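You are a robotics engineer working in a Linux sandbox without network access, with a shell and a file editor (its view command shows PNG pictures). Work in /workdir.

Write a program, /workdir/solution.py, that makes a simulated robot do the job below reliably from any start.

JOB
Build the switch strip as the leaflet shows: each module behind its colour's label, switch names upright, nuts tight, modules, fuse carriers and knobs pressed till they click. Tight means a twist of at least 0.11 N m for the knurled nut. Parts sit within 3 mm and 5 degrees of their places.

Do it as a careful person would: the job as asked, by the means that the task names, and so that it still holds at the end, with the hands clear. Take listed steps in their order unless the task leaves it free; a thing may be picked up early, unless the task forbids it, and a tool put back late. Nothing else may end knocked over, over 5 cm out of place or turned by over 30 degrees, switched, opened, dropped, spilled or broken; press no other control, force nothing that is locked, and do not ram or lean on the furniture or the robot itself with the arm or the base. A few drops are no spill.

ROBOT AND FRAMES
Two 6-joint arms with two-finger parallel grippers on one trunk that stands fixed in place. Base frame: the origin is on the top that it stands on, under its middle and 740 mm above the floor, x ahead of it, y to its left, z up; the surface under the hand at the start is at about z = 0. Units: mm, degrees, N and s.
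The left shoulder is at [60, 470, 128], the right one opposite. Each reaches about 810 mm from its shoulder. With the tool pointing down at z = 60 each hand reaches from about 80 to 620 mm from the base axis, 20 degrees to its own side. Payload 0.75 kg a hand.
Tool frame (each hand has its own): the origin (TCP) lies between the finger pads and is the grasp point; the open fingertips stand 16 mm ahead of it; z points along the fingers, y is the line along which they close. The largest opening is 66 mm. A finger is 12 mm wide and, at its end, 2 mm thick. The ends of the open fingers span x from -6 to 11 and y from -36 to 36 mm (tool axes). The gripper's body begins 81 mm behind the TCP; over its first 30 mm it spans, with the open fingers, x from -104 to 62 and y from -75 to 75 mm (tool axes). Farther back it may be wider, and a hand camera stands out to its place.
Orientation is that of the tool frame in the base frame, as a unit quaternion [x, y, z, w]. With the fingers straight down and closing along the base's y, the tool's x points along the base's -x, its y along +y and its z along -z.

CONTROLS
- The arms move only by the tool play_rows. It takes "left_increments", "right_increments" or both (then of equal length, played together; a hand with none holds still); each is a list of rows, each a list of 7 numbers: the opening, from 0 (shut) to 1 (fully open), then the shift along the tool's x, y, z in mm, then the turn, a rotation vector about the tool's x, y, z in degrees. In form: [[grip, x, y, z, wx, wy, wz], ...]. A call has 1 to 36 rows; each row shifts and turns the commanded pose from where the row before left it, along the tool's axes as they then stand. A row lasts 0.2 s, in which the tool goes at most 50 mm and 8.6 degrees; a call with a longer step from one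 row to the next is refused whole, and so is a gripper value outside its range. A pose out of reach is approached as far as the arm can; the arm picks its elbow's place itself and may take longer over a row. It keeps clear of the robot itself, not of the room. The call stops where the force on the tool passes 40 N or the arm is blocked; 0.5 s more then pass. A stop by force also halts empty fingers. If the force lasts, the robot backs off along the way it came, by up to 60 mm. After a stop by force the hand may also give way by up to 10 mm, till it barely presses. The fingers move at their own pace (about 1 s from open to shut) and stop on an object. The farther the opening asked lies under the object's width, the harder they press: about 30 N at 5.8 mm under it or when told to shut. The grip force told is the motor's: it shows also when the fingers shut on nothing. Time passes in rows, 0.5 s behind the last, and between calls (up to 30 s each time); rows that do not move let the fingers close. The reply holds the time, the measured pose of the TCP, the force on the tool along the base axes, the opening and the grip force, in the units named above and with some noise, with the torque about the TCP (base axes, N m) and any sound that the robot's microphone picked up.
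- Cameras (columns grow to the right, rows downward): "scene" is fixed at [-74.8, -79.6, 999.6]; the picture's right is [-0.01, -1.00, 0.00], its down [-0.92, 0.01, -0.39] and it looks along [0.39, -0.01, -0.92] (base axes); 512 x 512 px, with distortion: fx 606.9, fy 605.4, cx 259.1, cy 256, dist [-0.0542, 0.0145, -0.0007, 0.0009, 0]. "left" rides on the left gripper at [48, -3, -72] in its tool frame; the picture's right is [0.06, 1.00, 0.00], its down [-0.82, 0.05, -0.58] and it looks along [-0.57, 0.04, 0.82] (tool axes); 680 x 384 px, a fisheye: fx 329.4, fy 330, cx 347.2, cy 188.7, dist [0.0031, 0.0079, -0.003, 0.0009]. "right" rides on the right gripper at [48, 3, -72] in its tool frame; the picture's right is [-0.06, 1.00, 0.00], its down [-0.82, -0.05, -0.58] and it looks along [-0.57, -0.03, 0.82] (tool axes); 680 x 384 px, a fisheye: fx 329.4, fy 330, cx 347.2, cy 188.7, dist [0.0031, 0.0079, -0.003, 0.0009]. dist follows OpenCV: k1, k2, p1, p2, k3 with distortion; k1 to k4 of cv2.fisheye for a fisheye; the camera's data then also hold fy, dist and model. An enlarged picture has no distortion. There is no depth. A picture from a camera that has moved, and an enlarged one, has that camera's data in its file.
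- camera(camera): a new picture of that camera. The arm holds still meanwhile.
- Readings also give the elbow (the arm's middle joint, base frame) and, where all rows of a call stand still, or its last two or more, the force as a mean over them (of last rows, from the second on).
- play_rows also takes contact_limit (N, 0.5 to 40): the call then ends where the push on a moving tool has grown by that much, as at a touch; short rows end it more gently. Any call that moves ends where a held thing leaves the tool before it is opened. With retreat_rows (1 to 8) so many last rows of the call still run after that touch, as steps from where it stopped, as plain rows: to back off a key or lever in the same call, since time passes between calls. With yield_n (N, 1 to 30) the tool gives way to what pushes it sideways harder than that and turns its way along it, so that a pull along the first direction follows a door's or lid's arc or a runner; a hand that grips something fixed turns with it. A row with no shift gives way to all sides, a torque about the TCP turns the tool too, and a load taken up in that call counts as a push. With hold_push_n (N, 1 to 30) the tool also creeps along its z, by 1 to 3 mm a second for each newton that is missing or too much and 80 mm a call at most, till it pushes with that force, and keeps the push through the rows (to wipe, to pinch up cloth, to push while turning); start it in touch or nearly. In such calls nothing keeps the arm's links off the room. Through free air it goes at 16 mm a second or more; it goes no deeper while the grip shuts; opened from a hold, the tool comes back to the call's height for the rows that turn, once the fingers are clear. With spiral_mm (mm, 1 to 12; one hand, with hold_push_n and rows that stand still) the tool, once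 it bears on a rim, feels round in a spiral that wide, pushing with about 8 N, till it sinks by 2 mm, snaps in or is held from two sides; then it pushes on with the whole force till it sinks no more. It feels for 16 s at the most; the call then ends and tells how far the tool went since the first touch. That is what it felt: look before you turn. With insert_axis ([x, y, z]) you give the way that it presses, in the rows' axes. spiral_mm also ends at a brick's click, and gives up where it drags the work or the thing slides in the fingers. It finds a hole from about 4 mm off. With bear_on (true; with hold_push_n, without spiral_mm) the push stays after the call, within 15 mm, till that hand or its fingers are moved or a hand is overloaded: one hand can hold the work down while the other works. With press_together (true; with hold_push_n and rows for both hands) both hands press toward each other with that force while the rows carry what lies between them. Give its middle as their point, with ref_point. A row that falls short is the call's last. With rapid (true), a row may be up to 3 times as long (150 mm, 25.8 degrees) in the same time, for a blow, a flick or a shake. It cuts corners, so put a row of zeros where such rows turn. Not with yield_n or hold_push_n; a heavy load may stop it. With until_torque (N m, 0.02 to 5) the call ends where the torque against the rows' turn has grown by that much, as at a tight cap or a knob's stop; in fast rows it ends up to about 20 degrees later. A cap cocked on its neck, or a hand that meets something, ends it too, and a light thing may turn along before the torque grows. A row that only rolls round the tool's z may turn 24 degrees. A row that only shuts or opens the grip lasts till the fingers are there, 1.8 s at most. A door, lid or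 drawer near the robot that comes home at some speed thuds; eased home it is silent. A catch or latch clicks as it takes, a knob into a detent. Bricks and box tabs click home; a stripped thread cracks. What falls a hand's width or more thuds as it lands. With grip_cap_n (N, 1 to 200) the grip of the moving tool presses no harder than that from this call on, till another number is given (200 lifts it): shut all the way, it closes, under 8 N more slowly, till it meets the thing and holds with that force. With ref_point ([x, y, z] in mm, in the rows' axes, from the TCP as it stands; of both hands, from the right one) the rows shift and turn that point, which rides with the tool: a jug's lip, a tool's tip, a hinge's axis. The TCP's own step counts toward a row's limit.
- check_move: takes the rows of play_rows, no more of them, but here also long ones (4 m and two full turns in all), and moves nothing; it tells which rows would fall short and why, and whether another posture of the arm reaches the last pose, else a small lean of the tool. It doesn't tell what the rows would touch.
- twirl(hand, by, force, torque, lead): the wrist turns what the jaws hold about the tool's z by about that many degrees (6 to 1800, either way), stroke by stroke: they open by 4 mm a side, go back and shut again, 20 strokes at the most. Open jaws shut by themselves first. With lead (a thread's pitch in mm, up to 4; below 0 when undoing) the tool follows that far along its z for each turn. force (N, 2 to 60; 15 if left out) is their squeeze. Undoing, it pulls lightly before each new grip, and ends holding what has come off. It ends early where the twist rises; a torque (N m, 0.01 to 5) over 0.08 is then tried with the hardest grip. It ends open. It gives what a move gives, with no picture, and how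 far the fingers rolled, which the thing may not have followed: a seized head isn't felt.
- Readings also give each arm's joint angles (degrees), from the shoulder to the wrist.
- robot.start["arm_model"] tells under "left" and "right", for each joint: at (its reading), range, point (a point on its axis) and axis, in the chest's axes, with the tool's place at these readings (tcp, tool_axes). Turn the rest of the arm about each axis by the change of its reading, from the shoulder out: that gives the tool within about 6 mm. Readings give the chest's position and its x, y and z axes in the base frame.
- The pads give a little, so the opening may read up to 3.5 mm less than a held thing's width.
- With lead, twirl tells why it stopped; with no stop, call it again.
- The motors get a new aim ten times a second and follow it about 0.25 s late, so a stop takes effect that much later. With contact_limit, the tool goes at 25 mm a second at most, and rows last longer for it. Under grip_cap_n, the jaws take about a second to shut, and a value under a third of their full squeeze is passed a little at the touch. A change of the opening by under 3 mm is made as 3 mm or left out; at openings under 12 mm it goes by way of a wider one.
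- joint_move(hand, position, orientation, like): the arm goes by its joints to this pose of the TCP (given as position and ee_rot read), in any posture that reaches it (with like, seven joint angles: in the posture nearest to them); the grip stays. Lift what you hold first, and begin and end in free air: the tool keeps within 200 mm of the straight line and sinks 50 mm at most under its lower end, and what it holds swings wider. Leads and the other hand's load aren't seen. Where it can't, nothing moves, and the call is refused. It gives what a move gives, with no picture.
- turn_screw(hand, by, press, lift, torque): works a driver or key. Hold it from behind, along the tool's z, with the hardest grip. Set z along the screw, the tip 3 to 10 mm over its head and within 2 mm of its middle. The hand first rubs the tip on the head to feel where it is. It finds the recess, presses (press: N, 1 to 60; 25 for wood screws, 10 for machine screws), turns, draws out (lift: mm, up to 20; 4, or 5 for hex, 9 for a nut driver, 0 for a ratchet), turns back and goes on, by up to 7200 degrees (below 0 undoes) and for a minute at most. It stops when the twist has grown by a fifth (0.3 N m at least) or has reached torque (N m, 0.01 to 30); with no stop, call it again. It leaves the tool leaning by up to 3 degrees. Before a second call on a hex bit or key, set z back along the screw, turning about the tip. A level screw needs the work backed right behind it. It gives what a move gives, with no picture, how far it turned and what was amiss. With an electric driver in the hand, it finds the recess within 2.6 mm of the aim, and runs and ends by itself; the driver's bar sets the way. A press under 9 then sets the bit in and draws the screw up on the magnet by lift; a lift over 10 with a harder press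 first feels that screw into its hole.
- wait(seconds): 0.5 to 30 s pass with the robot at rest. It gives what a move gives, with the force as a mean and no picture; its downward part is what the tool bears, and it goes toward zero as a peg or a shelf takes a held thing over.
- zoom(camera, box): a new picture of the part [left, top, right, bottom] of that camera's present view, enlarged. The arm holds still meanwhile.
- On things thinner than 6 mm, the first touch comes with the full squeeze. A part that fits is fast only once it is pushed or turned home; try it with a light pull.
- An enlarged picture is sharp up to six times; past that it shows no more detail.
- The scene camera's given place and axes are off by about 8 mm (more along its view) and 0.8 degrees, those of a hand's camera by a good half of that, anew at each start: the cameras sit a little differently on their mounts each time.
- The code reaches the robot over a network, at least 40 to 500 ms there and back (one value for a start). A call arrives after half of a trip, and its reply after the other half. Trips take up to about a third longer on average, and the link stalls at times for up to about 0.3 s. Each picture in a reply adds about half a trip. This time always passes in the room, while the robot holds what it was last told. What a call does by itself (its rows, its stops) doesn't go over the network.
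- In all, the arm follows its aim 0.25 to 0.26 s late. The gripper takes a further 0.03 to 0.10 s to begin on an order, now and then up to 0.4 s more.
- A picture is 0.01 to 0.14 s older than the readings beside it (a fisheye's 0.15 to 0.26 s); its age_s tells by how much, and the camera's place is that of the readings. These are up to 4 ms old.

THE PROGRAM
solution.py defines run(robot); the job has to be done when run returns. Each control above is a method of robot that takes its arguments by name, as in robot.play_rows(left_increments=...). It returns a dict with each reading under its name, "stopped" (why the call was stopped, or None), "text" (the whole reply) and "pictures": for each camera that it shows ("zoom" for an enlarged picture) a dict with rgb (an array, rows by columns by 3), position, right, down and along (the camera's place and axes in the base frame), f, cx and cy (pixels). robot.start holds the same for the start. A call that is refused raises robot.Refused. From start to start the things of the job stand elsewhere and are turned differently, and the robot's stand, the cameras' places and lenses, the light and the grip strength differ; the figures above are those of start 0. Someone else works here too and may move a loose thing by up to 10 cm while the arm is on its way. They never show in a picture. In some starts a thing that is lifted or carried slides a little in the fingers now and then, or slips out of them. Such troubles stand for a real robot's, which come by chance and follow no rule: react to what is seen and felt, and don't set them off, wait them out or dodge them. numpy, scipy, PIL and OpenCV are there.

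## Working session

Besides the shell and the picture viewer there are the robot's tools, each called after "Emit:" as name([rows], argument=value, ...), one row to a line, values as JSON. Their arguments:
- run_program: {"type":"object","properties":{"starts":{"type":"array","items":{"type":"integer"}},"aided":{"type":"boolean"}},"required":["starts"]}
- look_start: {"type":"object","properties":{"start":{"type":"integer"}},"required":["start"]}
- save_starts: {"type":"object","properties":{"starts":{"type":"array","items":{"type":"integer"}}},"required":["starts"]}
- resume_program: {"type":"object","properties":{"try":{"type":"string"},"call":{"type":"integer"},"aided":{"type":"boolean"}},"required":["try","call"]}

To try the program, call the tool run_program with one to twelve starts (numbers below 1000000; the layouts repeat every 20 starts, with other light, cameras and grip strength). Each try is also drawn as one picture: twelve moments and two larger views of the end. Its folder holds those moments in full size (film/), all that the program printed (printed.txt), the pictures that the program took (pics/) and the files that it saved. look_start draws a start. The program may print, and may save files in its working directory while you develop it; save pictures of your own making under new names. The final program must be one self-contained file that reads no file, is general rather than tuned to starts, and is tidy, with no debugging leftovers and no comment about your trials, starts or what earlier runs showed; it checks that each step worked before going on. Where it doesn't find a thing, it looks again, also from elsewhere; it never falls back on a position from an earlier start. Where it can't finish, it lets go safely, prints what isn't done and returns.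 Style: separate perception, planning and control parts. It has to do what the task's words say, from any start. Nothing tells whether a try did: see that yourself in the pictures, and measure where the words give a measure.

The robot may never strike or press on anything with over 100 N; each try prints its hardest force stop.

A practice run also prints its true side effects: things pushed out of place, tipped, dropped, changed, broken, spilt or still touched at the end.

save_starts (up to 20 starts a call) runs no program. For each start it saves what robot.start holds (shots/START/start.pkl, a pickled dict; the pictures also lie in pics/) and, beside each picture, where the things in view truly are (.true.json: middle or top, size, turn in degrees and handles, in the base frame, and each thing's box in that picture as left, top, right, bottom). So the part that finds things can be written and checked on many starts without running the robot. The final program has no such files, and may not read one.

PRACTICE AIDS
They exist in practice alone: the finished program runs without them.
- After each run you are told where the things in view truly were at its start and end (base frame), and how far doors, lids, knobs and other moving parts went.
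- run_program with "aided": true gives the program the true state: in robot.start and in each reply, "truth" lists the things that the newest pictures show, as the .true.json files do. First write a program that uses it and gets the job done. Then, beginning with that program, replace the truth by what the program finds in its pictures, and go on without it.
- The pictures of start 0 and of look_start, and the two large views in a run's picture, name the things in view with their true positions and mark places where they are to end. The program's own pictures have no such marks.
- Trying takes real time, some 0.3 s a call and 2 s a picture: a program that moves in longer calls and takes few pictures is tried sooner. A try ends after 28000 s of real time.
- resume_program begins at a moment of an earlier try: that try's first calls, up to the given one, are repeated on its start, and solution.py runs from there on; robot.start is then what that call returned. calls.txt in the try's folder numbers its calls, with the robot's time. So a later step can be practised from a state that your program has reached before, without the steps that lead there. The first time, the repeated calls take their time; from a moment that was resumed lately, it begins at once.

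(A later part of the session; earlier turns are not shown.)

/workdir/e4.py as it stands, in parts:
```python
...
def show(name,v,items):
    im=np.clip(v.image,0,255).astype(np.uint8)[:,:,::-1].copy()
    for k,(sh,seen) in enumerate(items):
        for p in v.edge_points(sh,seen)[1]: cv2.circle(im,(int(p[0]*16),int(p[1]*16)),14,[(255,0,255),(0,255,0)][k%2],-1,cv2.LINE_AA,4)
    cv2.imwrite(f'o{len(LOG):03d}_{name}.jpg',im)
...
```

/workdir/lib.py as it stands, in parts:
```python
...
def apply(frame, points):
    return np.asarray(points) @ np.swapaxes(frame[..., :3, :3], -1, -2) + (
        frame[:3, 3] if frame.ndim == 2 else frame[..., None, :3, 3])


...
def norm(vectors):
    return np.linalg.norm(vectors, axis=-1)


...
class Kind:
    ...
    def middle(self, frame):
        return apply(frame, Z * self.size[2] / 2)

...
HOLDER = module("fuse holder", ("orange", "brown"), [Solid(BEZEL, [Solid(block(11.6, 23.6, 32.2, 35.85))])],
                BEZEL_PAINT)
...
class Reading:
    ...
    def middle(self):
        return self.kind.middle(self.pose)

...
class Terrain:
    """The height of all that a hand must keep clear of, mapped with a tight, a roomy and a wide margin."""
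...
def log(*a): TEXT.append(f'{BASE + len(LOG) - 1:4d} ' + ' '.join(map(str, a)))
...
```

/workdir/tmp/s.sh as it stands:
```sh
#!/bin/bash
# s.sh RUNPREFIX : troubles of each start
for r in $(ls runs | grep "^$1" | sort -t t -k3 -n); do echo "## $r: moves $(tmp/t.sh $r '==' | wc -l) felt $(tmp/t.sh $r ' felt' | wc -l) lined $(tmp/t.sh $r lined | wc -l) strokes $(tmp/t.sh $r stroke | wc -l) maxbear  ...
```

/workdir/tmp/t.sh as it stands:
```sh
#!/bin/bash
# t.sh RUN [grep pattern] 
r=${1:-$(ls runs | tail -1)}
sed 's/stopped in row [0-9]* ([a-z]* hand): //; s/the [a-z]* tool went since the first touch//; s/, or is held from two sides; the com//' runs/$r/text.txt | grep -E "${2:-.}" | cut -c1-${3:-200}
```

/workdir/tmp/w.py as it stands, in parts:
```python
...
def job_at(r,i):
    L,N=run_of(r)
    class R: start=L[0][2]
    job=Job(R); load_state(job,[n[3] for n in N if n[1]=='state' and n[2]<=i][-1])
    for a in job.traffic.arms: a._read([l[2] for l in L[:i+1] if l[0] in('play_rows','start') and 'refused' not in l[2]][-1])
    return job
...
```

Emit:
run_program(starts=[15,16,17,18,19,0], aided=true)

```text
start 15: the program ran to its end; ended at 2114 s after 908 calls; force stops 0; side effects: none; picture: runs/035_start15/film.png
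truly, at the start (base frame, mm): brass fascia middle [447.0, -73.0, 7.0], turned 94.0 degrees; red switch module middle [436.0, -341.0, 20.0], turned -107.0 degrees; yellow switch module middle [252.0, 138.0, 20.0], turned -117.0 degrees; blue switch module middle [361.0, 142.0, 20.0], turned -107.0 degrees; green switch module middle [156.0, -24.0, 20.0], turned -87.0 degrees; white pilot lamp middle [190.0, -335.0, 12.0], turned 173.0 degrees; orange fuse holder middle [136.0, 193.0, 12.0], turned 169.0 degrees; brown fuse holder middle [133.0, -240.0, 12.0], turned -50.0 degrees; black dimmer module middle [283.0, -364.0, 30.0], turned -54.0 degrees; teal dimmer module middle [391.0, 244.0, 12.0], turned 111.0 degrees; orange fuse carrier middle [174.0, -116.0, 14.0], turned -106.0 degrees; brown fuse carrier middle [264.0, -212.0, 6.0], turned 43.0 degrees; knurled nut middle [297.0, -27.0, 5.0], turned -108.0 degrees; knurled nut middle [249.0, -49.0, 5.0], turned 76.0 degrees; dimmer knob middle [265.0, -148.0, 9.0], turned -112.0 degrees; dimmer knob middle [219.0, 0.0, 9.0], turned -170.0 degrees
truly, at the end (base frame, mm): brass fascia middle [350.0, -100.0, 37.0], turned 90.0 degrees; red switch module middle [350.0, -16.0, 28.0], turned -90.0 degrees; yellow switch module middle [350.0, -44.0, 28.0], turned -90.0 degrees; blue switch module middle [350.0, -156.0, 28.0], turned -90.0 degrees; green switch module middle [350.0, -184.0, 29.0], turned -90.0 degrees; white pilot lamp middle [350.0, -100.0, 28.0], turned 89.0 degrees; orange fuse holder middle [350.0, -72.0, 26.0], turned -90.0 degrees; brown fuse holder middle [350.0, -128.0, 26.0], turned 90.0 degrees; black dimmer module middle [350.0, 30.0, 38.0], turned 90.0 degrees; teal dimmer module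 middle [350.0, -230.0, 38.0], turned -90.0 degrees; orange fuse carrier middle [350.0, -72.0, 42.0], turned -89.0 degrees; brown fuse carrier middle [350.0, -128.0, 41.0], turned -90.0 degrees; knurled nut middle [350.0, 30.0, 48.0], turned 10.0 degrees; knurled nut middle [350.0, -230.0, 48.0], turned 124.0 degrees; dimmer knob middle [350.0, -230.0, 66.0], turned 76.0 degrees; dimmer knob middle [350.0, 30.0, 66.0], turned -5.0 degrees
The switch strip is built.
cpu 226

start 16: the program ran to its end; ended at 2881 s after 1126 calls; force stops 2, the hardest at 40 N; side effects: none; picture: runs/035_start16/film.png
truly, at the start (base frame, mm): brass fascia middle [405.0, 43.0, 7.0], turned -79.0 degrees; red switch module middle [341.0, -256.0, 20.0], turned -126.0 degrees; yellow switch module middle [294.0, 214.0, 20.0], turned -102.0 degrees; blue switch module middle [118.0, 120.0, 12.0], turned -95.0 degrees; green switch module middle [113.0, 5.0, 20.0], turned -103.0 degrees; white pilot lamp middle [238.0, -420.0, 12.0], turned -100.0 degrees; orange fuse holder middle [210.0, 100.0, 12.0], turned 164.0 degrees; brown fuse holder middle [136.0, -352.0, 12.0], turned 62.0 degrees; black dimmer module middle [277.0, -272.0, 30.0], turned -113.0 degrees; teal dimmer module middle [355.0, 239.0, 30.0], turned -82.0 degrees; orange fuse carrier middle [61.0, -150.0, 6.0], turned 105.0 degrees; brown fuse carrier middle [189.0, -194.0, 6.0], turned -49.0 degrees; knurled nut middle [221.0, 44.0, 5.0], turned -77.0 degrees; knurled nut middle [208.0, -49.0, 5.0], turned -161.0 degrees; dimmer knob middle [239.0, -99.0, 9.0], turned -105.0 degrees; dimmer knob middle [134.0, -115.0, 9.0], turned 93.0 degrees
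truly, at the end (base frame, mm): brass fascia middle [386.0, -33.0, 36.0], turned -62.0 degrees; red switch module middle [300.0, 34.0, 28.0], turned -90.0 degrees; yellow switch module middle [300.0, 6.0, 29.0], turned -91.0 degrees; blue switch module middle [300.0, -106.0, 28.0], turned -90.0 degrees; green switch module middle [300.0, -134.0, 28.0], turned -90.0 degrees; white pilot lamp middle [300.0, -50.0, 28.0], turned -90.0 degrees; orange fuse holder middle [300.0, -22.0, 26.0], turned 90.0 degrees; brown fuse holder middle [300.0, -78.0, 37.0], turned -90.0 degrees; black dimmer module middle [301.0, 80.0, 38.0], turned -90.0 degrees; teal dimmer module middle [299.0, -180.0, 38.0], turned -90.0 degrees; orange fuse carrier middle [61.0, -150.0, 6.0], turned 105.0 degrees; brown fuse carrier middle [189.0, -194.0, 6.0], turned -49.0 degrees; knurled nut middle [221.0, 44.0, 5.0], turned -77.0 degrees; knurled nut middle [208.0, -49.0, 5.0], turned -161.0 degrees; dimmer knob middle [239.0, -99.0, 9.0], turned -105.0 degrees; dimmer knob middle [134.0, -115.0, 9.0], turned 93.0 degrees
blue switch at +56 mm: it is no longer where it was
brass fascia at +0 mm: it does not sit in the fingers as it should
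brass fascia at +0 mm: it does not sit in the fingers as it should
brass fascia at +0 mm: it is nowhere to be seen
brass fascia at +0 mm: it is nowhere to be seen
brass fascia at +0 mm: it is nowhere to be seen
brass fascia at +0 mm: it is nowhere to be seen
brass fascia at +0 mm: it is nowhere to be seen
brass fascia at +0 mm: it is nowhere to be seen
Not done: brass fascia at +0 mm, orange fuse carrier at -28 mm, brown fuse carrier at +28 mm, steel nut at -130 mm, steel nut at +130 mm, brass knob at -130 mm, brass knob at +130 mm
cpu 625

start 17: the program ran to its end; ended at 2048 s after 859 calls; force stops 0; side effects: none; picture: runs/035_start17/film.png
truly, at the start (base frame, mm): brass fascia middle [377.0, 59.0, 7.0], turned -91.0 degrees; red switch module middle [212.0, -161.0, 12.0], turned 132.0 degrees; yellow switch module middle [340.0, 284.0, 12.0], turned -38.0 degrees; blue switch module middle [224.0, 327.0, 20.0], turned -123.0 degrees; green switch module middle [87.0, 105.0, 12.0], turned 27.0 degrees; white pilot lamp middle [279.0, -247.0, 12.0], turned 134.0 degrees; orange fuse holder middle [196.0, 218.0, 12.0], turned -22.0 degrees; brown fuse holder middle [94.0, -323.0, 12.0], turned -111.0 degrees; black dimmer module middle [78.0, -223.0, 30.0], turned -92.0 degrees; teal dimmer module middle [344.0, 368.0, 30.0], turned -54.0 degrees; orange fuse carrier middle [350.0, -156.0, 14.0], turned -106.0 degrees; brown fuse carrier middle [223.0, -55.0, 6.0], turned 135.0 degrees; knurled nut middle [145.0, 81.0, 5.0], turned -76.0 degrees; knurled nut middle [201.0, 123.0, 5.0], turned -105.0 degrees; dimmer knob middle [207.0, 8.0, 9.0], turned 74.0 degrees; dimmer knob middle [151.0, 33.0, 9.0], turned -68.0 degrees
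truly, at the end (base frame, mm): brass fascia middle [300.0, 50.0, 37.0], turned -90.0 degrees; red switch module middle [300.0, 134.0, 28.0], turned -91.0 degrees; yellow switch module middle [300.0, 106.0, 28.0], turned -90.0 degrees; blue switch module middle [300.0, -6.0, 29.0], turned -90.0 degrees; green switch module middle [300.0, -34.0, 28.0], turned -89.0 degrees; white pilot lamp middle [300.0, 50.0, 28.0], turned -90.0 degrees; orange fuse holder middle [300.0, 78.0, 26.0], turned -90.0 degrees; brown fuse holder middle [300.0, 22.0, 26.0], turned -90.0 degrees; teal dimmer module middle [300.0, -80.0, 38.0], turned 90.0 degrees; orange fuse carrier middle [300.0, 78.0, 42.0], turned -90.0 degrees; brown fuse carrier middle [300.0, 22.0, 42.0], turned -89.0 degrees; knurled nut middle [300.0, 180.0, 48.0], turned 42.0 degrees; knurled nut middle [300.0, -80.0, 48.0], turned 106.0 degrees; dimmer knob middle [300.0, 180.0, 66.0], turned -96.0 degrees; dimmer knob middle [300.0, -80.0, 66.0], turned 56.0 degrees
The switch strip is built.
cpu 189

start 18: the program ran to its end; ended at 2402 s after 1017 calls; force stops 0; side effects: none; picture: runs/035_start18/film.png
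truly, at the start (base frame, mm): brass fascia middle [443.0, 32.0, 7.0], turned 93.0 degrees; red switch module middle [410.0, -403.0, 20.0], turned -55.0 degrees; yellow switch module middle [333.0, 61.0, 20.0], turned -97.0 degrees; blue switch module middle [209.0, 92.0, 20.0], turned -99.0 degrees; green switch module middle [254.0, 16.0, 12.0], turned -158.0 degrees; white pilot lamp middle [495.0, -493.0, 12.0], turned -159.0 degrees; orange fuse holder middle [73.0, -82.0, 12.0], turned 152.0 degrees; brown fuse holder middle [503.0, -400.0, 12.0], turned -81.0 degrees; black dimmer module middle [273.0, -406.0, 30.0], turned -76.0 degrees; teal dimmer module middle [326.0, 172.0, 12.0], turned 66.0 degrees; orange fuse carrier middle [343.0, -382.0, 6.0], turned -83.0 degrees; brown fuse carrier middle [239.0, -263.0, 14.0], turned -81.0 degrees; knurled nut middle [225.0, -96.0, 5.0], turned -92.0 degrees; knurled nut middle [310.0, -84.0, 5.0], turned -98.0 degrees; dimmer knob middle [290.0, -185.0, 9.0], turned -118.0 degrees; dimmer knob middle [237.0, -205.0, 9.0], turned 67.0 degrees
truly, at the end (base frame, mm): brass fascia middle [350.0, -150.0, 37.0], turned 90.0 degrees; red switch module middle [350.0, -66.0, 28.0], turned -90.0 degrees; yellow switch module middle [350.0, -94.0, 28.0], turned -90.0 degrees; blue switch module middle [350.0, -206.0, 29.0], turned -90.0 degrees; green switch module middle [350.0, -234.0, 28.0], turned -90.0 degrees; white pilot lamp middle [350.0, -150.0, 28.0], turned 90.0 degrees; orange fuse holder middle [350.0, -122.0, 26.0], turned -90.0 degrees; brown fuse holder middle [350.0, -178.0, 26.0], turned 89.0 degrees; black dimmer module middle [350.0, -20.0, 38.0], turned 90.0 degrees; teal dimmer module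 middle [350.0, -280.0, 38.0], turned 90.0 degrees; orange fuse carrier middle [350.0, -122.0, 41.0], turned -91.0 degrees; brown fuse carrier middle [350.0, -178.0, 42.0], turned -90.0 degrees; knurled nut middle [350.0, -280.0, 48.0], turned -52.0 degrees; knurled nut middle [350.0, -20.0, 49.0], turned -56.0 degrees; dimmer knob middle [350.0, -280.0, 66.0], turned -1.0 degrees; dimmer knob middle [350.0, -20.0, 66.0], turned 174.0 degrees
orange fuse holder at -28 mm: it is nowhere to be seen
teal dimmer at +130 mm: stopped in row 3 (right hand): the held thing left the tool; the commanded pose is now the measured one
brass fascia at +0 mm: stopped in row 6 (left hand): the held thing left the tool; the commanded pose is now the measured one
The switch strip is built.
cpu 303

start 19: the program ran to its end; ended at 1221 s after 363 calls; force stops 0; side effects: none; picture: runs/035_start19/film.png
truly, at the start (base frame, mm): brass fascia middle [449.0, -168.0, 7.0], turned -75.0 degrees; red switch module middle [300.0, -403.0, 12.0], turned -107.0 degrees; yellow switch module middle [243.0, 109.0, 20.0], turned -99.0 degrees; blue switch module middle [313.0, 188.0, 20.0], turned -123.0 degrees; green switch module middle [219.0, -65.0, 20.0], turned -58.0 degrees; white pilot lamp middle [398.0, -422.0, 12.0], turned -173.0 degrees; orange fuse holder middle [502.0, 221.0, 12.0], turned -45.0 degrees; brown fuse holder middle [317.0, -272.0, 12.0], turned 177.0 degrees; black dimmer module middle [193.0, -355.0, 12.0], turned 136.0 degrees; teal dimmer module middle [420.0, 127.0, 30.0], turned -79.0 degrees; orange fuse carrier middle [221.0, -248.0, 14.0], turned -78.0 degrees; brown fuse carrier middle [288.0, -200.0, 14.0], turned -88.0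 degrees; knurled nut middle [273.0, 25.0, 5.0], turned -73.0 degrees; knurled nut middle [282.0, -53.0, 5.0], turned -117.0 degrees; dimmer knob middle [287.0, -130.0, 9.0], turned -171.0 degrees; dimmer knob middle [173.0, -158.0, 9.0], turned 34.0 degrees
truly, at the end (base frame, mm): brass fascia middle [449.0, -168.0, 7.0], turned -75.0 degrees; red switch module middle [350.0, -16.0, 28.0], turned -90.0 degrees; yellow switch module middle [350.0, -44.0, 28.0], turned -90.0 degrees; blue switch module middle [350.0, -156.0, 28.0], turned -90.0 degrees; green switch module middle [350.0, -184.0, 28.0], turned -90.0 degrees; white pilot lamp middle [350.0, -100.0, 28.0], turned 90.0 degrees; orange fuse holder middle [350.0, -72.0, 26.0], turned 90.0 degrees; brown fuse holder middle [317.0, -272.0, 12.0], turned 177.0 degrees; black dimmer module middle [193.0, -355.0, 12.0], turned 136.0 degrees; teal dimmer module middle [420.0, 127.0, 30.0], turned -79.0 degrees; orange fuse carrier middle [221.0, -248.0, 14.0], turned -78.0 degrees; brown fuse carrier middle [288.0, -200.0, 14.0], turned -88.0 degrees; knurled nut middle [273.0, 25.0, 5.0], turned -73.0 degrees; knurled nut middle [282.0, -53.0, 5.0], turned -117.0 degrees; dimmer knob middle [287.0, -130.0, 9.0], turned -171.0 degrees; dimmer knob middle [173.0, -158.0, 9.0], turned 34.0 degrees
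brown fuse holder at +28 mm: there is no way to take it
brown fuse holder at +28 mm: there is no way to take it
brown fuse holder at +28 mm: there is no way to take it
brown fuse holder at +28 mm: there is no way to take it
brown fuse holder at +28 mm: there is no way to take it
brown fuse holder at +28 mm: there is no way to take it
brown fuse holder at +28 mm: there is no way to take it
brown fuse holder at +28 mm: there is no way to take it
Not done: brown fuse holder at +28 mm, black dimmer at -130 mm, teal dimmer at +130 mm, brass fascia at +0 mm, orange fuse carrier at -28 mm, brown fuse carrier at +28 mm, steel nut at -130 mm, steel nut at +130 mm, brass knob at -130 mm, brass knob at +130 mm
cpu 864

start 0: the program ran to its end; ended at 2610 s after 792 calls; force stops 0; side effects: none; picture: runs/035_start0/film.png
truly, at the start (base frame, mm): brass fascia middle [446.0, -132.0, 7.0], turned -89.0 degrees; red switch module middle [432.0, -339.0, 20.0], turned -100.0 degrees; yellow switch module middle [363.0, 101.0, 20.0], turned -115.0 degrees; blue switch module middle [139.0, 102.0, 20.0], turned -93.0 degrees; green switch module middle [254.0, 78.0, 20.0], turned -85.0 degrees; white pilot lamp middle [327.0, -411.0, 12.0], turned 113.0 degrees; orange fuse holder middle [284.0, 201.0, 12.0], turned 50.0 degrees; brown fuse holder middle [206.0, -229.0, 12.0], turned -44.0 degrees; black dimmer module middle [138.0, -285.0, 30.0], turned -119.0 degrees; teal dimmer module middle [415.0, 177.0, 12.0], turned -7.0 degrees; orange fuse carrier middle [311.0, -299.0, 14.0], turned -55.0 degrees; brown fuse carrier middle [298.0, -228.0, 14.0], turned -125.0 degrees; knurled nut middle [287.0, -6.0, 5.0], turned -113.0 degrees; knurled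 nut middle [293.0, -75.0, 5.0], turned -108.0 degrees; dimmer knob middle [292.0, -156.0, 9.0], turned -111.0 degrees; dimmer knob middle [231.0, 2.0, 9.0], turned -82.0 degrees
truly, at the end (base frame, mm): brass fascia middle [446.0, -132.0, 7.0], turned -89.0 degrees; red switch module middle [448.0, -224.0, 25.0], turned 81.0 degrees; yellow switch module middle [350.0, -44.0, 29.0], turned -90.0 degrees; blue switch module middle [350.0, -156.0, 28.0], turned -90.0 degrees; green switch module middle [350.0, -184.0, 29.0], turned -89.0 degrees; white pilot lamp middle [327.0, -411.0, 12.0], turned 113.0 degrees; orange fuse holder middle [284.0, 201.0, 12.0], turned 50.0 degrees; brown fuse holder middle [206.0, -229.0, 12.0], turned -44.0 degrees; black dimmer module middle [138.0, -285.0, 30.0], turned -119.0 degrees; teal dimmer module middle [415.0, 177.0, 12.0], turned -7.0 degrees; orange fuse carrier middle [311.0, -299.0, 14.0], turned -55.0 degrees; brown fuse carrier middle [298.0, -228.0, 14.0], turned -125.0 degrees; knurled nut middle [287.0, -6.0, 5.0], turned -113.0 degrees; knurled nut middle [293.0, -75.0, 5.0], turned -108.0 degrees; dimmer knob middle [292.0, -156.0, 9.0], turned -111.0 degrees; dimmer knob middle [231.0, 2.0, 9.0], turned -82.0 degrees
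red switch at -84 mm: stopped in row 15 (right hand): the held thing left the tool; the commanded pose is now the measured one
red switch at -84 mm: it is nowhere to be seen
red switch at -84 mm: it is nowhere to be seen
red switch at -84 mm: it is nowhere to be seen
red switch at -84 mm: it is nowhere to be seen
red switch at -84 mm: it is nowhere to be seen
red switch at -84 mm: it is nowhere to be seen
red switch at -84 mm: it is nowhere to be seen
Not done: red switch at -84 mm, white pilot lamp at +0 mm, orange fuse holder at -28 mm, brown fuse holder at +28 mm, black dimmer at -130 mm, teal dimmer at +130 mm, brass fascia at +0 mm, orange fuse carrier at -28 mm, brown fuse carrier at +28 mm, steel nut at -130 mm, steel nut at +130 mm, brass knob at -130 mm, brass knob at +130 mm
cpu 783
```

```bash
cd /workdir; tmp/s.sh 035 | grep -v "nowhere\|no way\|search" ; tmp/t.sh 035_start16 . 220 | awk '/== brown fuse holder/{p=1} /== black dimmer/{p=0} p'; tmp/t.sh 035_start16 . 220 | awk '/== brass fascia/{p=1} p' | head -50
```

```text
## 035_start0: moves 7 felt 3 lined 3 strokes 0 maxbear bear15 
  61 !!!! red switch at -84 mm the held thing left the tool; the commanded pose is now the measured one
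## 035_start15: moves 27 felt 14 lined 16 strokes 20 maxbear bear15 
## 035_start16: moves 22 felt 19 lined 13 strokes 0 maxbear bear19 
 116 !!!! blue switch at +56 mm it is no longer where it was
 569 !!!! brass fascia at +0 mm it does not sit in the fingers as it should
 614 !!!! brass fascia at +0 mm it does not sit in the fingers as it should
## 035_start17: moves 28 felt 13 lined 16 strokes 18 maxbear bear19 
## 035_start18: moves 29 felt 15 lined 16 strokes 18 maxbear bear19 
 543 !!!! teal dimmer at +130 mm the held thing left the tool; the commanded pose is now the measured one
 588 !!!! brass fascia at +0 mm the held thing left the tool; the commanded pose is now the measured one
## 035_start19: moves 12 felt 6 lined 6 strokes 0 maxbear bear15 
 345 == brown fuse holder at +28 mm stage 8.7 r [ 135.7 -349.9   13. ] [ 121.  -172.2   11.9] pitch 38 F [1.6 5.  0.2] op 65.9  
 347 relocate 0.98 [-0.   0.  -0.4 -0.   0.3 -0.1] {'orange': 105, 'brown': 131}
 351 shut r [-0.2 -0.5  0.1  0.4 -0.2  0. ] F [2.1 3.4 2.2] op 39.3  
 354 held 0.93 [ 0.1 -0.3 -0.  -0.1  0.1 -0.2]
 357 down r [-0.7  0.4  0.8 -0.  -0.2 -0.2] F [ 1.  -7.2  6.1] op 39.3  
 365 == brown fuse holder at +28 mm stage 4.0 r [ 135.7 -179.9   13. ] [ 121.7 -172.1    0. ] pitch 44 F [1.8 6.8 0.1] op 65.9  
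 368 relocate 0.83 [ 0.1  0.3  0.6 -0.1  0.5 -0.1] {'orange': 158, 'brown': 202}
 372 shut r [ 0.5  0.2  0.2  0.2 -0.1 -0.1] F [0.5 0.9 2.9] op 39.3  
 375 held 0.92 [-0.3  0.   0.1  0.5  0.  -0. ]
 381 down r [-0.8  3.2  1.6  0.8  0.2  0.2] F [-2.7  2.7  6.5] op 39.3  
 389 == brown fuse holder at +28 mm fit 0.0 r [ 121.1 -169.5   16.3] [300.9 -79.3   8. ] pitch 0 F [ 0.1  0.4 -4.2] op 65.9  
 393 relocate 0.89 [-0.2  0.5  0.9 -0.   0.  -0.1] {'orange': 219, 'brown': 255}
 397 shut r [ 0.2  0.4 -0.1 -0.2  0.2 -0.2] F [-1.   1.3  4.8] op 39.1  
 400 held 0.91 [ 0.   0.  -0.3 -0.1 -0.2 -0.2]
 403 lined r [ 0.6 -0.1 25.5 -0.1 -0.1  0.6] F [0.4 1.7 2.8] op 39.1  
 404 touch r [ 1.6 -0.6 22.8 -0.2 -0.4  0.1] F [0.6 0.3 7.5] op 39.1  
 405 felt r [-0.3  0.  13.6 -0.7 -0.9 -0.5] F [-0.6  1.2  1.5] op 39.1 it sank and bears again  : [-0.8, -2.3, -9.0]
 414 tips r [ -3.1  -2.8 -15.5   0.8  -1.2   0.1] F [ 0.3  0.3 10.6] op 39.3  
 415 bear11 r [ -3.1  -2.6 -15.4   1.   -1.4   0.2] F [-0.7 -0.8 17.1] op 39.3  
 416 bear15 r [ -3.3  -1.9 -14.7   1.1  -1.5   0.1] F [ 0.3  1.8 23.6] op 39.1  
 417 bear19 r [ -3.1  -1.2 -13.5   1.   -1.4  -0. ] F [-1.  -0.4 28. ] op 38.9  
 423 tips r [-0.  -0.7 -5.  -0.  -0.   0.1] F [ 1.2 -0.4  7.4] op 38.9   stops so far: 1, the hardest at 40 N
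 424 bear11 r [-0.1 -0.7  2.1 -0.   0.2  0.1] F [ 2.5  3.4 13. ] op 38.9   stops so far: 1, the hardest at 40 N
 425 bear15 r [-0.2 -0.7  7.8 -0.3  0.4  0.2] F [ 0.5  0.9 20.5] op 38.9  snap stops so far: 1, the hardest at 40 N
 427 checkpoint
 520 == brass fascia at +0 mm stage 3.7 r [406.7  41.2   6.7] [405. -90.   0.] pitch 30 F [5.6 0.1 3.1] op 65.9   stops so far: 1, the hardest at 40 N
 523 relocate 0.82 [-0.5  0.6  0.6  0.1 -0.2 -0. ] {'brass': 346}
 529 shut r [-1.1 -0.7  0.8  0.3  0.3  0.2] F [1.  2.2 3.5] op 55.6   stops so far: 1, the hardest at 40 N
 532 held 0.74 [-0.5  0.2  0.8  1.4 -0.1  0.1]
 538 down r [-0.8  1.   1.3 -0.   0.2 -0.4] F [-3.3 -1.6  3.1] op 55.6   stops so far: 1, the hardest at 40 N
 542 == brass fascia at +0 mm fit 0.0 r [405.  -89.8   6.9] [301.1 -51.3  30. ] pitch 0 F [-9.  -5.7 -3.6] op 65.5   stops so far: 1, the hardest at 40 N
 544 relocate 0.88 [-0.7  0.5  0.  -0.1  0.  -0. ] {'brass': 486}
 548 shut r [ 0.3 -0.5  0.   0.   0.  -0.5] F [-2.7 -2.   2.5] op 55.6   stops so far: 1, the hardest at 40 N
 552 held 0.82 [ 0.4  0.2 -0.2 -0.   0.2 -0.4]
 555 lined r [-0.4 -0.1 30.9  0.6  0.2  0.1] F [-6.  -9.2 -2.1] op 55.6   stops so far: 1, the hardest at 40 N
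 556 touch r [ 2.6 -1.1 19.1 -0.7 -0.5  0.3] F [ 1.9  2.2 14.9] op 55.6   stops so far: 1, the hardest at 40 N
 557 felt r [ 2.5  3.2 15.5 -1.1  0.1 -2.3] F [ 0.3 -1.2  5. ] op 55.6   : [-4.4, 0.1, -3.8] stops so far: 1, the hardest at 40 N
 558 felt r [ 3.1  9.3 14.6 -1.3 -0.8 -5.4] F [-0.4 -1.8  4.9] op 55.6   : [-5.9, 0.2, -0.6] stops so far: 1, the hardest at 40 N
 559 felt r [ 4.1  8.6 14.  -1.6 -0.9 -4.5] F [ 0.8 -2.   4.8] op 55.6   : [0.5, 1.1, -0.9] stops so far: 1, the hardest at 40 N
 561 held 0.81 [-2.4  0.1  2.4 -0.3  7.   0.3]
 564 lined r [-0.6  0.  31.8  0.4  0.  -0.1] F [-1.   0.2 -4.7] op 55.6   stops so far: 1, the hardest at 40 N
 565 touch r [ 2.2 -0.7 19.3 -0.4 -1.  -0. ] F [ 1.5  2.5 14. ] op 55.6   stops so far: 1, the hardest at 40 N
 566 felt r [-0.  -1.  17.7 -0.4 -0.4  1.3] F [0.5 0.1 5.1] op 55.6   : [0.4, -2.3, -1.5] stops so far: 1, the hardest at 40 N
 567 felt r [ 0.1 -7.4 17.9 -1.4 -1.   4.3] F [-1.7  0.3  4.9] op 55.6   : [6.0, -0.3, 0.1] stops so far: 1, the hardest at 40 N
 569 held 0.22 [-1.   0.8  2.1  0.3 13.5 -0.1]
 569 !!!! brass fascia at +0 mm it does not sit in the fingers as it should
 577 down r [-0.9  0.4  0.4  0.3  0.3  0.1] F [ 8.3 10.3 -0.6] op 55.6   stops so far: 1, the hardest at 40 N
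 579 checkpoint
 581 seated 0.52 8.3 [-0.1  0.7  9.7 -2.8  0.1  0.1]
 583 == brass fascia at +0 mm fit 0.0 r [405.3 -88.9   6.9] [301.1 -51.3  30. ] pitch 0 F [-7.7 -6.6 -3.8] op 65.5   stops so far: 1, the hardest at 40 N
 585 relocate 0.87 [ 0.1  0.2  0.  -0.   0.1 -0.2] {'brass': 486}
 591 shut r [-0.  -0.7 -0.5 -0.2 -0.3 -0.1] F [ 6.9  8.4 -0.8] op 55.6   stops so far: 1, the hardest at 40 N
 594 held 0.81 [ 0.2 -0.1 -0.7  0.1 -0.3 -0.1]
 600 lined r [ 0.7  0.2 31.  -0.1 -0.4  0.3] F [ 0.4  1.6 -5.7] op 55.6   stops so far: 1, the hardest at 40 N
 601 touch r [-1.7  1.2 19.4  0.2  0.4 -0. ] F [ 0.9  2.4 15. ] op 55.6   stops so far: 1, the hardest at 40 N
 602 felt r [-3.5 -0.4 18.2  0.4  0.  -1.7] F [-0.1 -0.3  5. ] op 55.6   : [-1.3, 2.0, -1.3] stops so far: 1, the hardest at 40 N
 603 felt r [-0.8 -2.7 15.   0.9  0.7 -1. ] F [0.1 0.  2. ] op 55.6 it sank and bears again  : [-2.5, -3.0, -2.9] stops so far: 1, the hardest at 40 N
 604 felt r [-2.4 -3.1 14.7  1.2  1.  -1.2] F [ 0.  -0.2  4.9] op 55.6   : [-0.8, 0.2, -0.3] stops so far: 1, the hardest at 40 N
 606 held 0.81 [ 1.1 -0.2  1.  -0.3 -7.1  0.2]
 609 lined r [-0.3  0.2 32.6 -0.2 -0.2 -0. ] F [-0.7 -1.7 -4.9] op 55.6   stops so far: 1, the hardest at 40 N
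 610 touch r [-3.5  0.2 18.4  0.2  1.2  0.2] F [ 1.6  2.2 14.3] op 55.6   stops so far: 1, the hardest at 40 N
 611 felt r [-1.9  1.9 15.4  0.4  1.8  1.8] F [1.  1.6 5. ] op 55.6   : [1.7, -1.7, -3.3] stops so far: 1, the hardest at 40 N
 612 felt r [-2.9  5.7 14.8  1.2  1.9  4.1] F [-0.8  1.4  4.9] op 55.6   : [3.5, 0.7, -0.4] stops so far: 1, the hardest at 40 N
 614 held 0.20 [ 0.9  0.9 -4.4 -0.3 -9.7  0.1]
 614 !!!! brass fascia at +0 mm it does not sit in the fingers as it should
 626 checkpoint
 628 seated 0.52 7.7 [-0.3  0.6 -2.   0.6  0.1  0. ]
 630 search brass fascia at +0 mm
 709 !!!! brass fascia at +0 mm it is nowhere to be seen
 710 checkpoint
 713 seated 0.49 7.5 [-0.2  0.9 -2.1  0.3  0.9 -0.1]
 713 search brass fascia at +0 mm
 792 !!!! brass fascia at +0 mm it is nowhere to be seen
 793 checkpoint
 796 seated 0.50 7.7 [-0.   0.5 -2.2  0.9  0.5  0. ]
```

View /workdir/runs/035_start16/film.png

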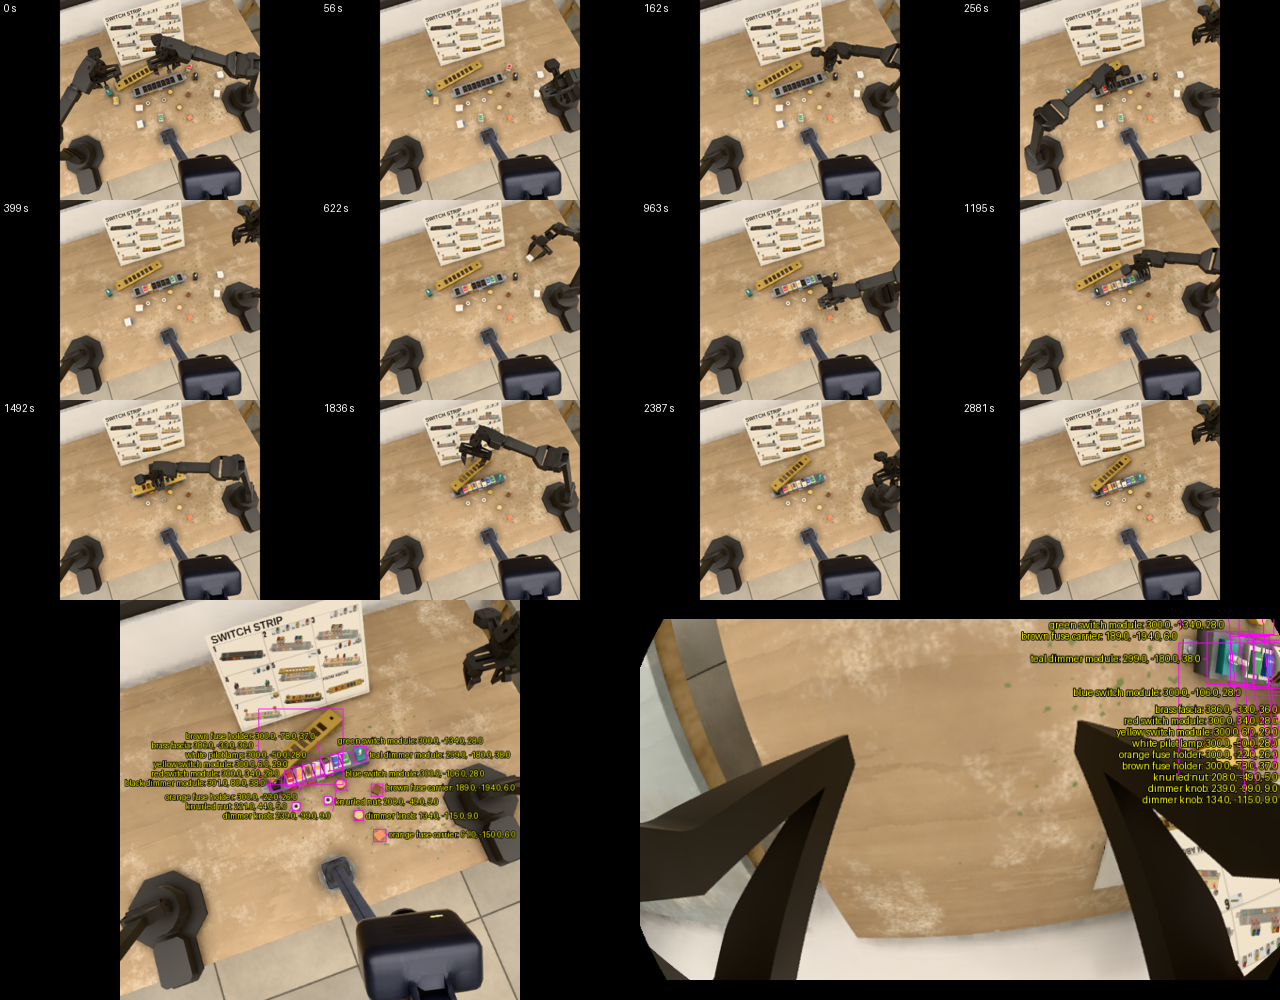

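```bash
cd /workdir && cat tmp/l.py; python3 tmp/l.py 035_start16 402 428 | cut -c1-250; python3 tmp/l.py 035_start16 613 627 | cut -c1-250
```

```text
import pickle,sys,numpy as np
np.set_printoptions(precision=1,suppress=True,linewidth=200)
L,N=pickle.load(open(f'runs/{sys.argv[1]}/log.pkl','rb'))
base=int(sys.argv[4]) if len(sys.argv)>4 else 0
for i in range(int(sys.argv[2])-base,int(sys.argv[3])-base+1):
    n,kw,r=L[i]
    if n!='play_rows': print(i+base,n); continue
    s='left' if 'left_increments' in kw else 'right'; rows=np.array(kw[s+'_increments'])
    if 'refused' in r: print(i+base,'refused',r['refused'][:150]); continue
    print(i+base,s[0],len(rows),'g%.0f'%(rows[-1,0]*66),rows[:,1:].sum(0),'->',np.array(r[s+'_position']),'j',np.array(r[s+'_joint angles'])[[0,1,3,4,5,6]].round().astype(int),'F',np.array(r[s+'_ft_force']).round().astype(int),'op',r[s+'_opening'],(r['stopped'] or '')[:80],r.get('heard') or '')
402 r 6 g0 [-0.2  0.2  6.3  0.1 -0.3 -0.9] -> [300.2 -70.5  74.8] j [ 60  25  84  -2  70 -30] F [1 1 3] op 39.1  
403 r 3 g0 [ 2.6 -3.1  0.7 -0.1  0.1  0.5] -> [300.1 -70.9  73.6] j [ 60  25  84  -2  70 -31] F [0 2 2] op 39.1  
404 r 6 g0 [-0.3  0.2  6.4 -0.1 -0.2  0.7] -> [300.4 -70.1  70.9] j [ 60  25  85  -2  69 -30] F [1 0 8] op 39.1  
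405 r 2 g0 [0. 0. 0. 0. 0. 0.] -> [299.4 -72.3  61.8] j [ 60  25  87  -2  67 -29] F [-1  1  2] op 39.1 stopped in row 2 (right hand): it sank and bears again, or is held from two side 
406 r 2 g0 [ 0.  0.  0.  0.  0. -0.] -> [299.4 -72.3  61.8] j [ 60  25  87  -2  67 -29] F [0 1 1] op 39.1  
407 r 1 g49 [0. 0. 0. 0. 0. 0.] -> [296.9 -71.8  62.2] j [ 60  25  87  -2  67 -29] F [-1  2  0] op 48.7  
408 r 4 g49 [ -3.4  -3.7 -41.8   0.9  -1.4   0.5] -> [298.2 -72.   94.6] j [ 60  23  84  -2  71 -29] F [ 0  1 -4] op 48.9  
409 r 4 g49 [ 1.3 -0.7 12.2 -1.5  2.3 -0.6] -> [298.9 -71.1  92.8] j [ 60  24  83  -2  73 -29] F [-6 -8 -2] op 48.9  
410 r 1 g34 [0. 0. 0. 0. 0. 0.] -> [298.4 -70.9  92.9] j [ 60  24  83  -2  73 -30] F [-6 -6 -1] op 39.3  
411 r 5 g34 [ 4.4  0.6 17.7 -0.1  0.7 -0. ] -> [300.9 -72.3  79.6] j [ 60  24  84  -2  70 -30] F [0 1 3] op 39.3  
412 r 5 g34 [-3.2  5.4  4.5 -0.4 -0.1  0. ] -> [299.1 -71.9  72.6] j [ 60  25  84  -2  70 -30] F [-1 -4  2] op 39.3  
413 r 3 g34 [ -1.6  -7.1 -15.5   1.1  -1.9   0.7] -> [299.7 -72.   75.7] j [ 60  25  84  -2  70 -30] F [1 0 0] op 39.3  
414 r 11 g34 [ 0.1  5.2 25.4 -0.2  0.8 -1.2] -> [302.6 -68.4  70.4] j [ 60  25  85  -2  68 -30] F [ 0  0 10] op 39.3  
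415 r 4 g34 [ 3.7  0.9  8.5 -0.8  1.1  0.5] -> [302.4 -68.4  70.3] j [ 60  25  86  -2  67 -30] F [ 0 -1 17] op 39.3  
416 r 4 g34 [ 3.1  2.4  9.  -0.5  0.9 -0. ] -> [301.7 -68.2  69.6] j [ 60  25  86  -2  67 -30] F [ 0  2 24] op 39.1  
417 r 4 g34 [ 2.9  2.9  9.6 -0.6  1.  -0.1] -> [301.  -68.4  68.4] j [ 60  25  86  -2  67 -30] F [-2 -2 27] op 38.9  
418 r 3 g34 [ 2.   2.1  6.4 -0.4  0.8 -0.1] -> [301.  -68.4  68.4] j [ 60  25  86  -2  67 -30] F [-1 -1  2] op 38.9 stopped in row 3 (right hand): the force on the tool passed its limit at 40 N (t 
419 r 4 g34 [-1.8 -1.2 -6.7  0.5 -0.8  0. ] -> [300.8 -69.7  68.8] j [ 60  25  86  -2  67 -30] F [-1 -2  0] op 38.9  
420 r 6 g34 [ 3.2 -1.2 -2.4 -1.3  1.8  0.1] -> [299.5 -70.4  77.6] j [ 60  25  84  -2  70 -30] F [-5 -7  0] op 38.9  
421 r 3 g34 [ 4.1  1.3  5.2 -0.5  0.8  0.1] -> [301.1 -71.2  76.5] j [ 60  25  84  -2  70 -30] F [1 3 3] op 38.9  
422 r 3 g34 [-1.4  5.   5.1 -0.3  0.6 -0.6] -> [300.4 -72.1  73.2] j [ 60  25  85  -2  70 -30] F [2 1 2] op 38.9  
423 r 10 g34 [-0.7  0.7 15.6  0.2 -0.1  0.3] -> [300.5 -71.6  59.9] j [ 60  26  86  -2  68 -30] F [ 1 -1  8] op 38.9  
424 r 5 g34 [ 6.7  2.4 16.2 -1.3  2.1 -0. ] -> [300.5 -71.5  52.7] j [ 60  27  86  -2  67 -30] F [ 3  5 14] op 38.9  
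425 r 5 g34 [ 2.7  2.3 15.8 -0.7  1.3 -0.1] -> [300.5 -71.4  47. ] j [ 60  27  86  -2  66 -30] F [ 1  1 20] op 38.9  snap
426 r 8 g34 [-14.   -9.7 -34.9   2.8  -4.8   0.3] -> [300.5 -71.4  47. ] j [ 60  27  86  -2  66 -30] F [-3 -5  0] op 38.9  
427 r 4 g34 [ -1.6  -2.5 -32.4   0.5  -0.8   0.2] -> [301.7 -68.9  77. ] j [ 60  25  84  -2  70 -30] F [0 1 0] op 38.9  pop
428 r 15 g66 [205.4 -13.7 -29.4   1.4   2.6  22.7] -> [ 279.3 -265.2   99.5] j [ 44  -7 123  -2  62 -23] F [ 0 -1  3] op 65.9  
613 r 5 g0 [-14.4  -8.3 -64.8   1.8  -2.2   0.4] -> [299.5 -39.4 101.4] j [ 60  24  82   2  66 -35] F [  5  14 -18] op 55.9  
614 zoom
615 r 1 g0 [0. 0. 0. 0. 0. 0.] -> [299.2 -39.1 102.8] j [ 60  23  82   2  66 -35] F [  7  15 -15] op 55.9  
616 r 3 g0 [ 8.3  4.9 14.7 -2.2  3.3  0.2] -> [296.  -39.2 105.9] j [ 61  24  81   2  68 -34] F [  0   6 -10] op 56.3  
617 r 17 g0 [  59.6 -101.1   96.2    1.6    5.1   17.9] -> [362.3 -62.   48.9] j [ 53  32  78   2  65 -32] F [3 4 3] op 63.8 stopped in row 17 (right hand): the force on the tool passed its limit at 40 N ( 
618 r 1 g0 [0. 0. 0. 0. 0. 0.] -> [362.3 -62.   48.9] j [ 53  32  78   2  65 -32] F [4 3 2] op 63.8  
619 r 4 g0 [ -8.5  -4.7 -41.    1.3  -1.8   0.3] -> [357.6 -60.9  72.5] j [ 54  30  76   1  69 -32] F [-2 -1 -7] op 62.2  
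620 r 15 g0 [ 33.  -41.4  54.7   1.2   1.    9.5] -> [365.8 -55.6  50. ] j [ 53  32  78   3  63 -31] F [-19 -10  17] op 66.1  
621 r 14 g0 [ 11.  -40.7  -9.    3.1  -2.5   5.4] -> [366.1 -54.6  50.4] j [ 53  32  78   2  63 -32] F [3 3 3] op 65.5 stopped in row 7 (right hand): the arm was blocked; the commanded pose is now th 
622 r 1 g0 [0. 0. 0. 0. 0. 0.] -> [366.  -54.5  50.4] j [ 53  32  78   2  63 -32] F [2 4 3] op 65.5  
623 r 4 g0 [-11.   -5.2 -47.    1.3  -1.9   0.3] -> [359.2 -54.   80.3] j [ 54  30  76   2  68 -32] F [-4 -2 -7] op 63.4  
624 r 15 g0 [ 40.8 -39.3  60.5   0.8   3.4   8.5] -> [415.9 -83.8 103.8] j [ 47  26  79   1  61 -28] F [0 1 0] op 0.0 stopped in row 10 (right hand): the held thing left the tool; the commanded pose 
625 r 1 g0 [0. 0. 0. 0. 0. 0.] -> [415.9 -83.8 103.8] j [ 47  26  79   1  61 -28] F [0 1 1] op 0.0  
626 r 3 g0 [ -7.9  -3.9 -25.    0.7  -1.1   0.3] -> [415.6 -84.  118.5] j [ 47  25  77   1  64 -28] F [ 0  1 -4] op 0.0  
627 r 19 g66 [  70.    61.1 -101.3  -10.4   16.2   92.5] -> [312.3 -82.8 227.8] j [49 19 67 18 92 67] F [ 0  0 -4] op 65.5  
```

```bash
cd /workdir && cat > tmp/tr.py <<'E'
import pickle,sys,numpy as np
np.set_printoptions(precision=1,suppress=True,linewidth=200)
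L,N=pickle.load(open(f'runs/{sys.argv[1]}/log.pkl','rb'))
for i in range(int(sys.argv[2]),int(sys.argv[3])+1):
    n,kw,r=L[i]
    print(i,n,r.get('clock'),[(np.array(t['centre']),t.get('yaw'),t.get('tilt')) for t in r.get('truth',[]) if sys.argv[4] in t['name']],list(r.get('pictures',{})))
E
python3 tmp/tr.py 035_start16 403 430 'brown fuse holder'; ls runs/035_start16/pics | sed -n '1,5p;$p'; ls runs/035_start16/pics | wc -l
```

```text
403 play_rows 981.6 [(array([300., -77.,  51.]), -89.0, 0)] []
404 play_rows 983.4 [(array([300., -76.,  48.]), -90.0, 0)] []
405 play_rows 989.4 [(array([300., -78.,  39.]), -90.0, 1)] []
406 play_rows 990.4 [(array([300., -78.,  39.]), -90.0, 1)] []
407 play_rows 991.5 [(array([301., -78.,  40.]), -90.0, 3)] []
408 play_rows 993.0 [(array([302., -78.,  73.]), -90.0, 3)] []
409 play_rows 994.5 [(array([303., -78.,  71.]), -90.0, 4)] []
410 play_rows 996.0 [(array([297., -78.,  71.]), -90.0, 4)] []
411 play_rows 997.6 [(array([300., -79.,  58.]), -90.0, 4)] []
412 play_rows 999.2 [(array([298., -79.,  51.]), -90.0, 4)] []
413 play_rows 1000.4 [(array([299., -78.,  54.]), -90.0, 4)] []
414 play_rows 1003.2 [(array([302., -75.,  49.]), -90.0, 3)] []
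415 play_rows 1004.6 [(array([302., -75.,  49.]), -90.0, 3)] []
416 play_rows 1006.0 [(array([302., -75.,  48.]), -90.0, 2)] []
417 play_rows 1007.4 [(array([301., -75.,  48.]), -90.0, 1)] []
418 play_rows 1008.6 [(array([301., -75.,  48.]), -90.0, 1)] []
419 play_rows 1010.0 [(array([301., -76.,  48.]), -90.0, 1)] []
420 play_rows 1011.8 [(array([299., -77.,  57.]), -90.0, 1)] []
421 play_rows 1013.0 [(array([301., -77.,  56.]), -90.0, 1)] []
422 play_rows 1014.2 [(array([300., -79.,  53.]), -90.0, 1)] []
423 play_rows 1016.8 [(array([300., -78.,  39.]), -90.0, 1)] []
424 play_rows 1018.4 [(array([300., -78.,  32.]), -90.0, 1)] []
425 play_rows 1020.0 [(array([300., -78.,  27.]), -90.0, 1)] []
426 play_rows 1022.2 [(array([300., -78.,  27.]), -90.0, 1)] []
427 play_rows 1023.6 [(array([302., -76.,  56.]), -90.0, 1)] []
428 play_rows 1028.5 [(array([296., -81.,  47.]), -96.0, 20)] []
429 zoom None [(array([296., -81.,  47.]), -96.0, 20)] ['zoom']
430 play_rows 1029.8 [(array([296., -81.,  47.]), -96.0, 20)] []
000_left.json
000_left.png
000_right.json
000_right.png
000_scene.json
998_zoom.png
628
```

```bash
cd /workdir && tmp/t.sh 035_start19 . 200 | tail -22 | head -8; cat tmp/slip.py; cat > tmp/p8.py <<'E'
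from tmp.w import *
r='035_start19'; job=job_at(r,362); w=job.world
for t in w.things: print(t.middle, show(t.readings[:2]))
th=min(w.things,key=lambda t:norm(t.middle[:2]-(317,-272))); print(th.readings[0].pose, w.strip)
ter=Terrain(w,th)
im=np.clip(ter.tight[450:700,470:720]*4,0,255).astype(np.uint8); im=cv2.cvtColor(cv2.resize(im,None,fx=3,fy=3,interpolation=0),cv2.COLOR_GRAY2BGR)
for p in apply(th.readings[0].pose,HOLDER.skin): cv2.circle(im,(int((p[1]+850-470+.5)*3),int((p[0]+250-450+.5)*3)),1,(0,0,255),-1)
cv2.imwrite('tmp/a.png',im[::-1,::-1])
E
python3 -m tmp.p8
```

```text
 331 lined r [-0.1  0.3 23.8  0.2 -0.1 -0.2] F [1.2 0.6 2. ] op 38.8  
 332 touch r [-0.3 -0.4 20.4 -0.1 -0.1 -0.1] F [1.1 1.4 3.2] op 38.8  
 333 felt r [-0.2 -0.   7.2  0.2  0.8  0.2] F [1.8 3.2 3.3] op 38.8 it sank and bears again  : [0.2, 0.6, -8.1]
 341 tips r [-0.5 -0.7 -6.5  0.1 -0.1 -0.3] F [-1.  -1.9  4.1] op 34.0  
 342 bear11 r [-0.2 -1.1 -0.4  0.   0.2 -0.3] F [ 1.3  1.2 17.5] op 34.3  snap
 344 checkpoint
 354 !!!! brown fuse holder at +28 mm there is no way to take it
 355 checkpoint
from tmp.w import *
import re
for r in sys.argv[1:]:
    L,N=run_of(r)
    for i,l in enumerate(L):
        if l[0]=='play_rows' and 'refused' not in l[2] and (l[2].get('stopped') and 'torque' not in l[2]['stopped'] and 'spiral' not in l[2]['stopped'] and 'first touch' not in l[2]['stopped'] and not l[1].get('spiral_mm') or 'thud' in str(l[2].get('heard'))):
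            s='left' if 'left_increments' in l[1] else 'right'
            print(r,i,len(l[1][s+'_increments']),np.array(L[i-1][2].get(s+'_position',[0])),'->',np.array(l[2][s+'_position']),l[2].get('stopped'),l[2].get('heard'))
[ 458.9 -172.4    6.4] fascia z1 0.99 {'brass': 281}
[ 322.6 -271.3   12.5]  holder z0 0.92 {'orange': 66, 'brown': 105} |  holder z0 0.68 {'orange': 21, 'brown': 60}
[393.9 -82.8  11.2] nut z0 0.72 {'steel': 48} | nut z-0 0.72 {'steel': 48}
[ 210.4 -364.    12.3] dimmer z0 0.74 {'black': 117, 'teal': 3} | dimmer z0 0.53 {'black': 69, 'teal': -45}
[ 295.1 -199.7   13.7] carrier z1 0.80 {'orange': 41, 'brown': 76} | carrier z-1 0.43 {'orange': -42, 'brown': -7}
[ 294.2 -129.2    9. ] knob z1 1.00 {'brass': 68}
[ 228.1 -248.1   14. ] carrier z1 0.97 {'orange': 61, 'brown': -39} | carrier z-1 0.48 {'orange': -27, 'brown': -124}
[288.4 -52.5   4.8] nut z1 0.79 {'steel': 58}
[ 183.5 -161.     9. ] knob z1 0.56 {'brass': 63}
[426.3 126.3  16. ] dimmer z1 0.79 {'black': 83, 'teal': 181} |  holder z-1 0.68 {'orange': 27, 'brown': 27}
[279.1  25.    4.9] nut z1 0.73 {'steel': 63}
[[   0.     0.4    0.9  307.7]
 [  -0.     0.9   -0.4 -265.5]
 [  -1.    -0.     0.    12.5]
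 [   0.     0.     0.     1. ]] [[  0.    1.   -0.  356.7]
 [ -1.    0.    0.  -99.9]
 [  0.    0.    1.   -0. ]
 [  0.    0.    0.    1. ]]
```

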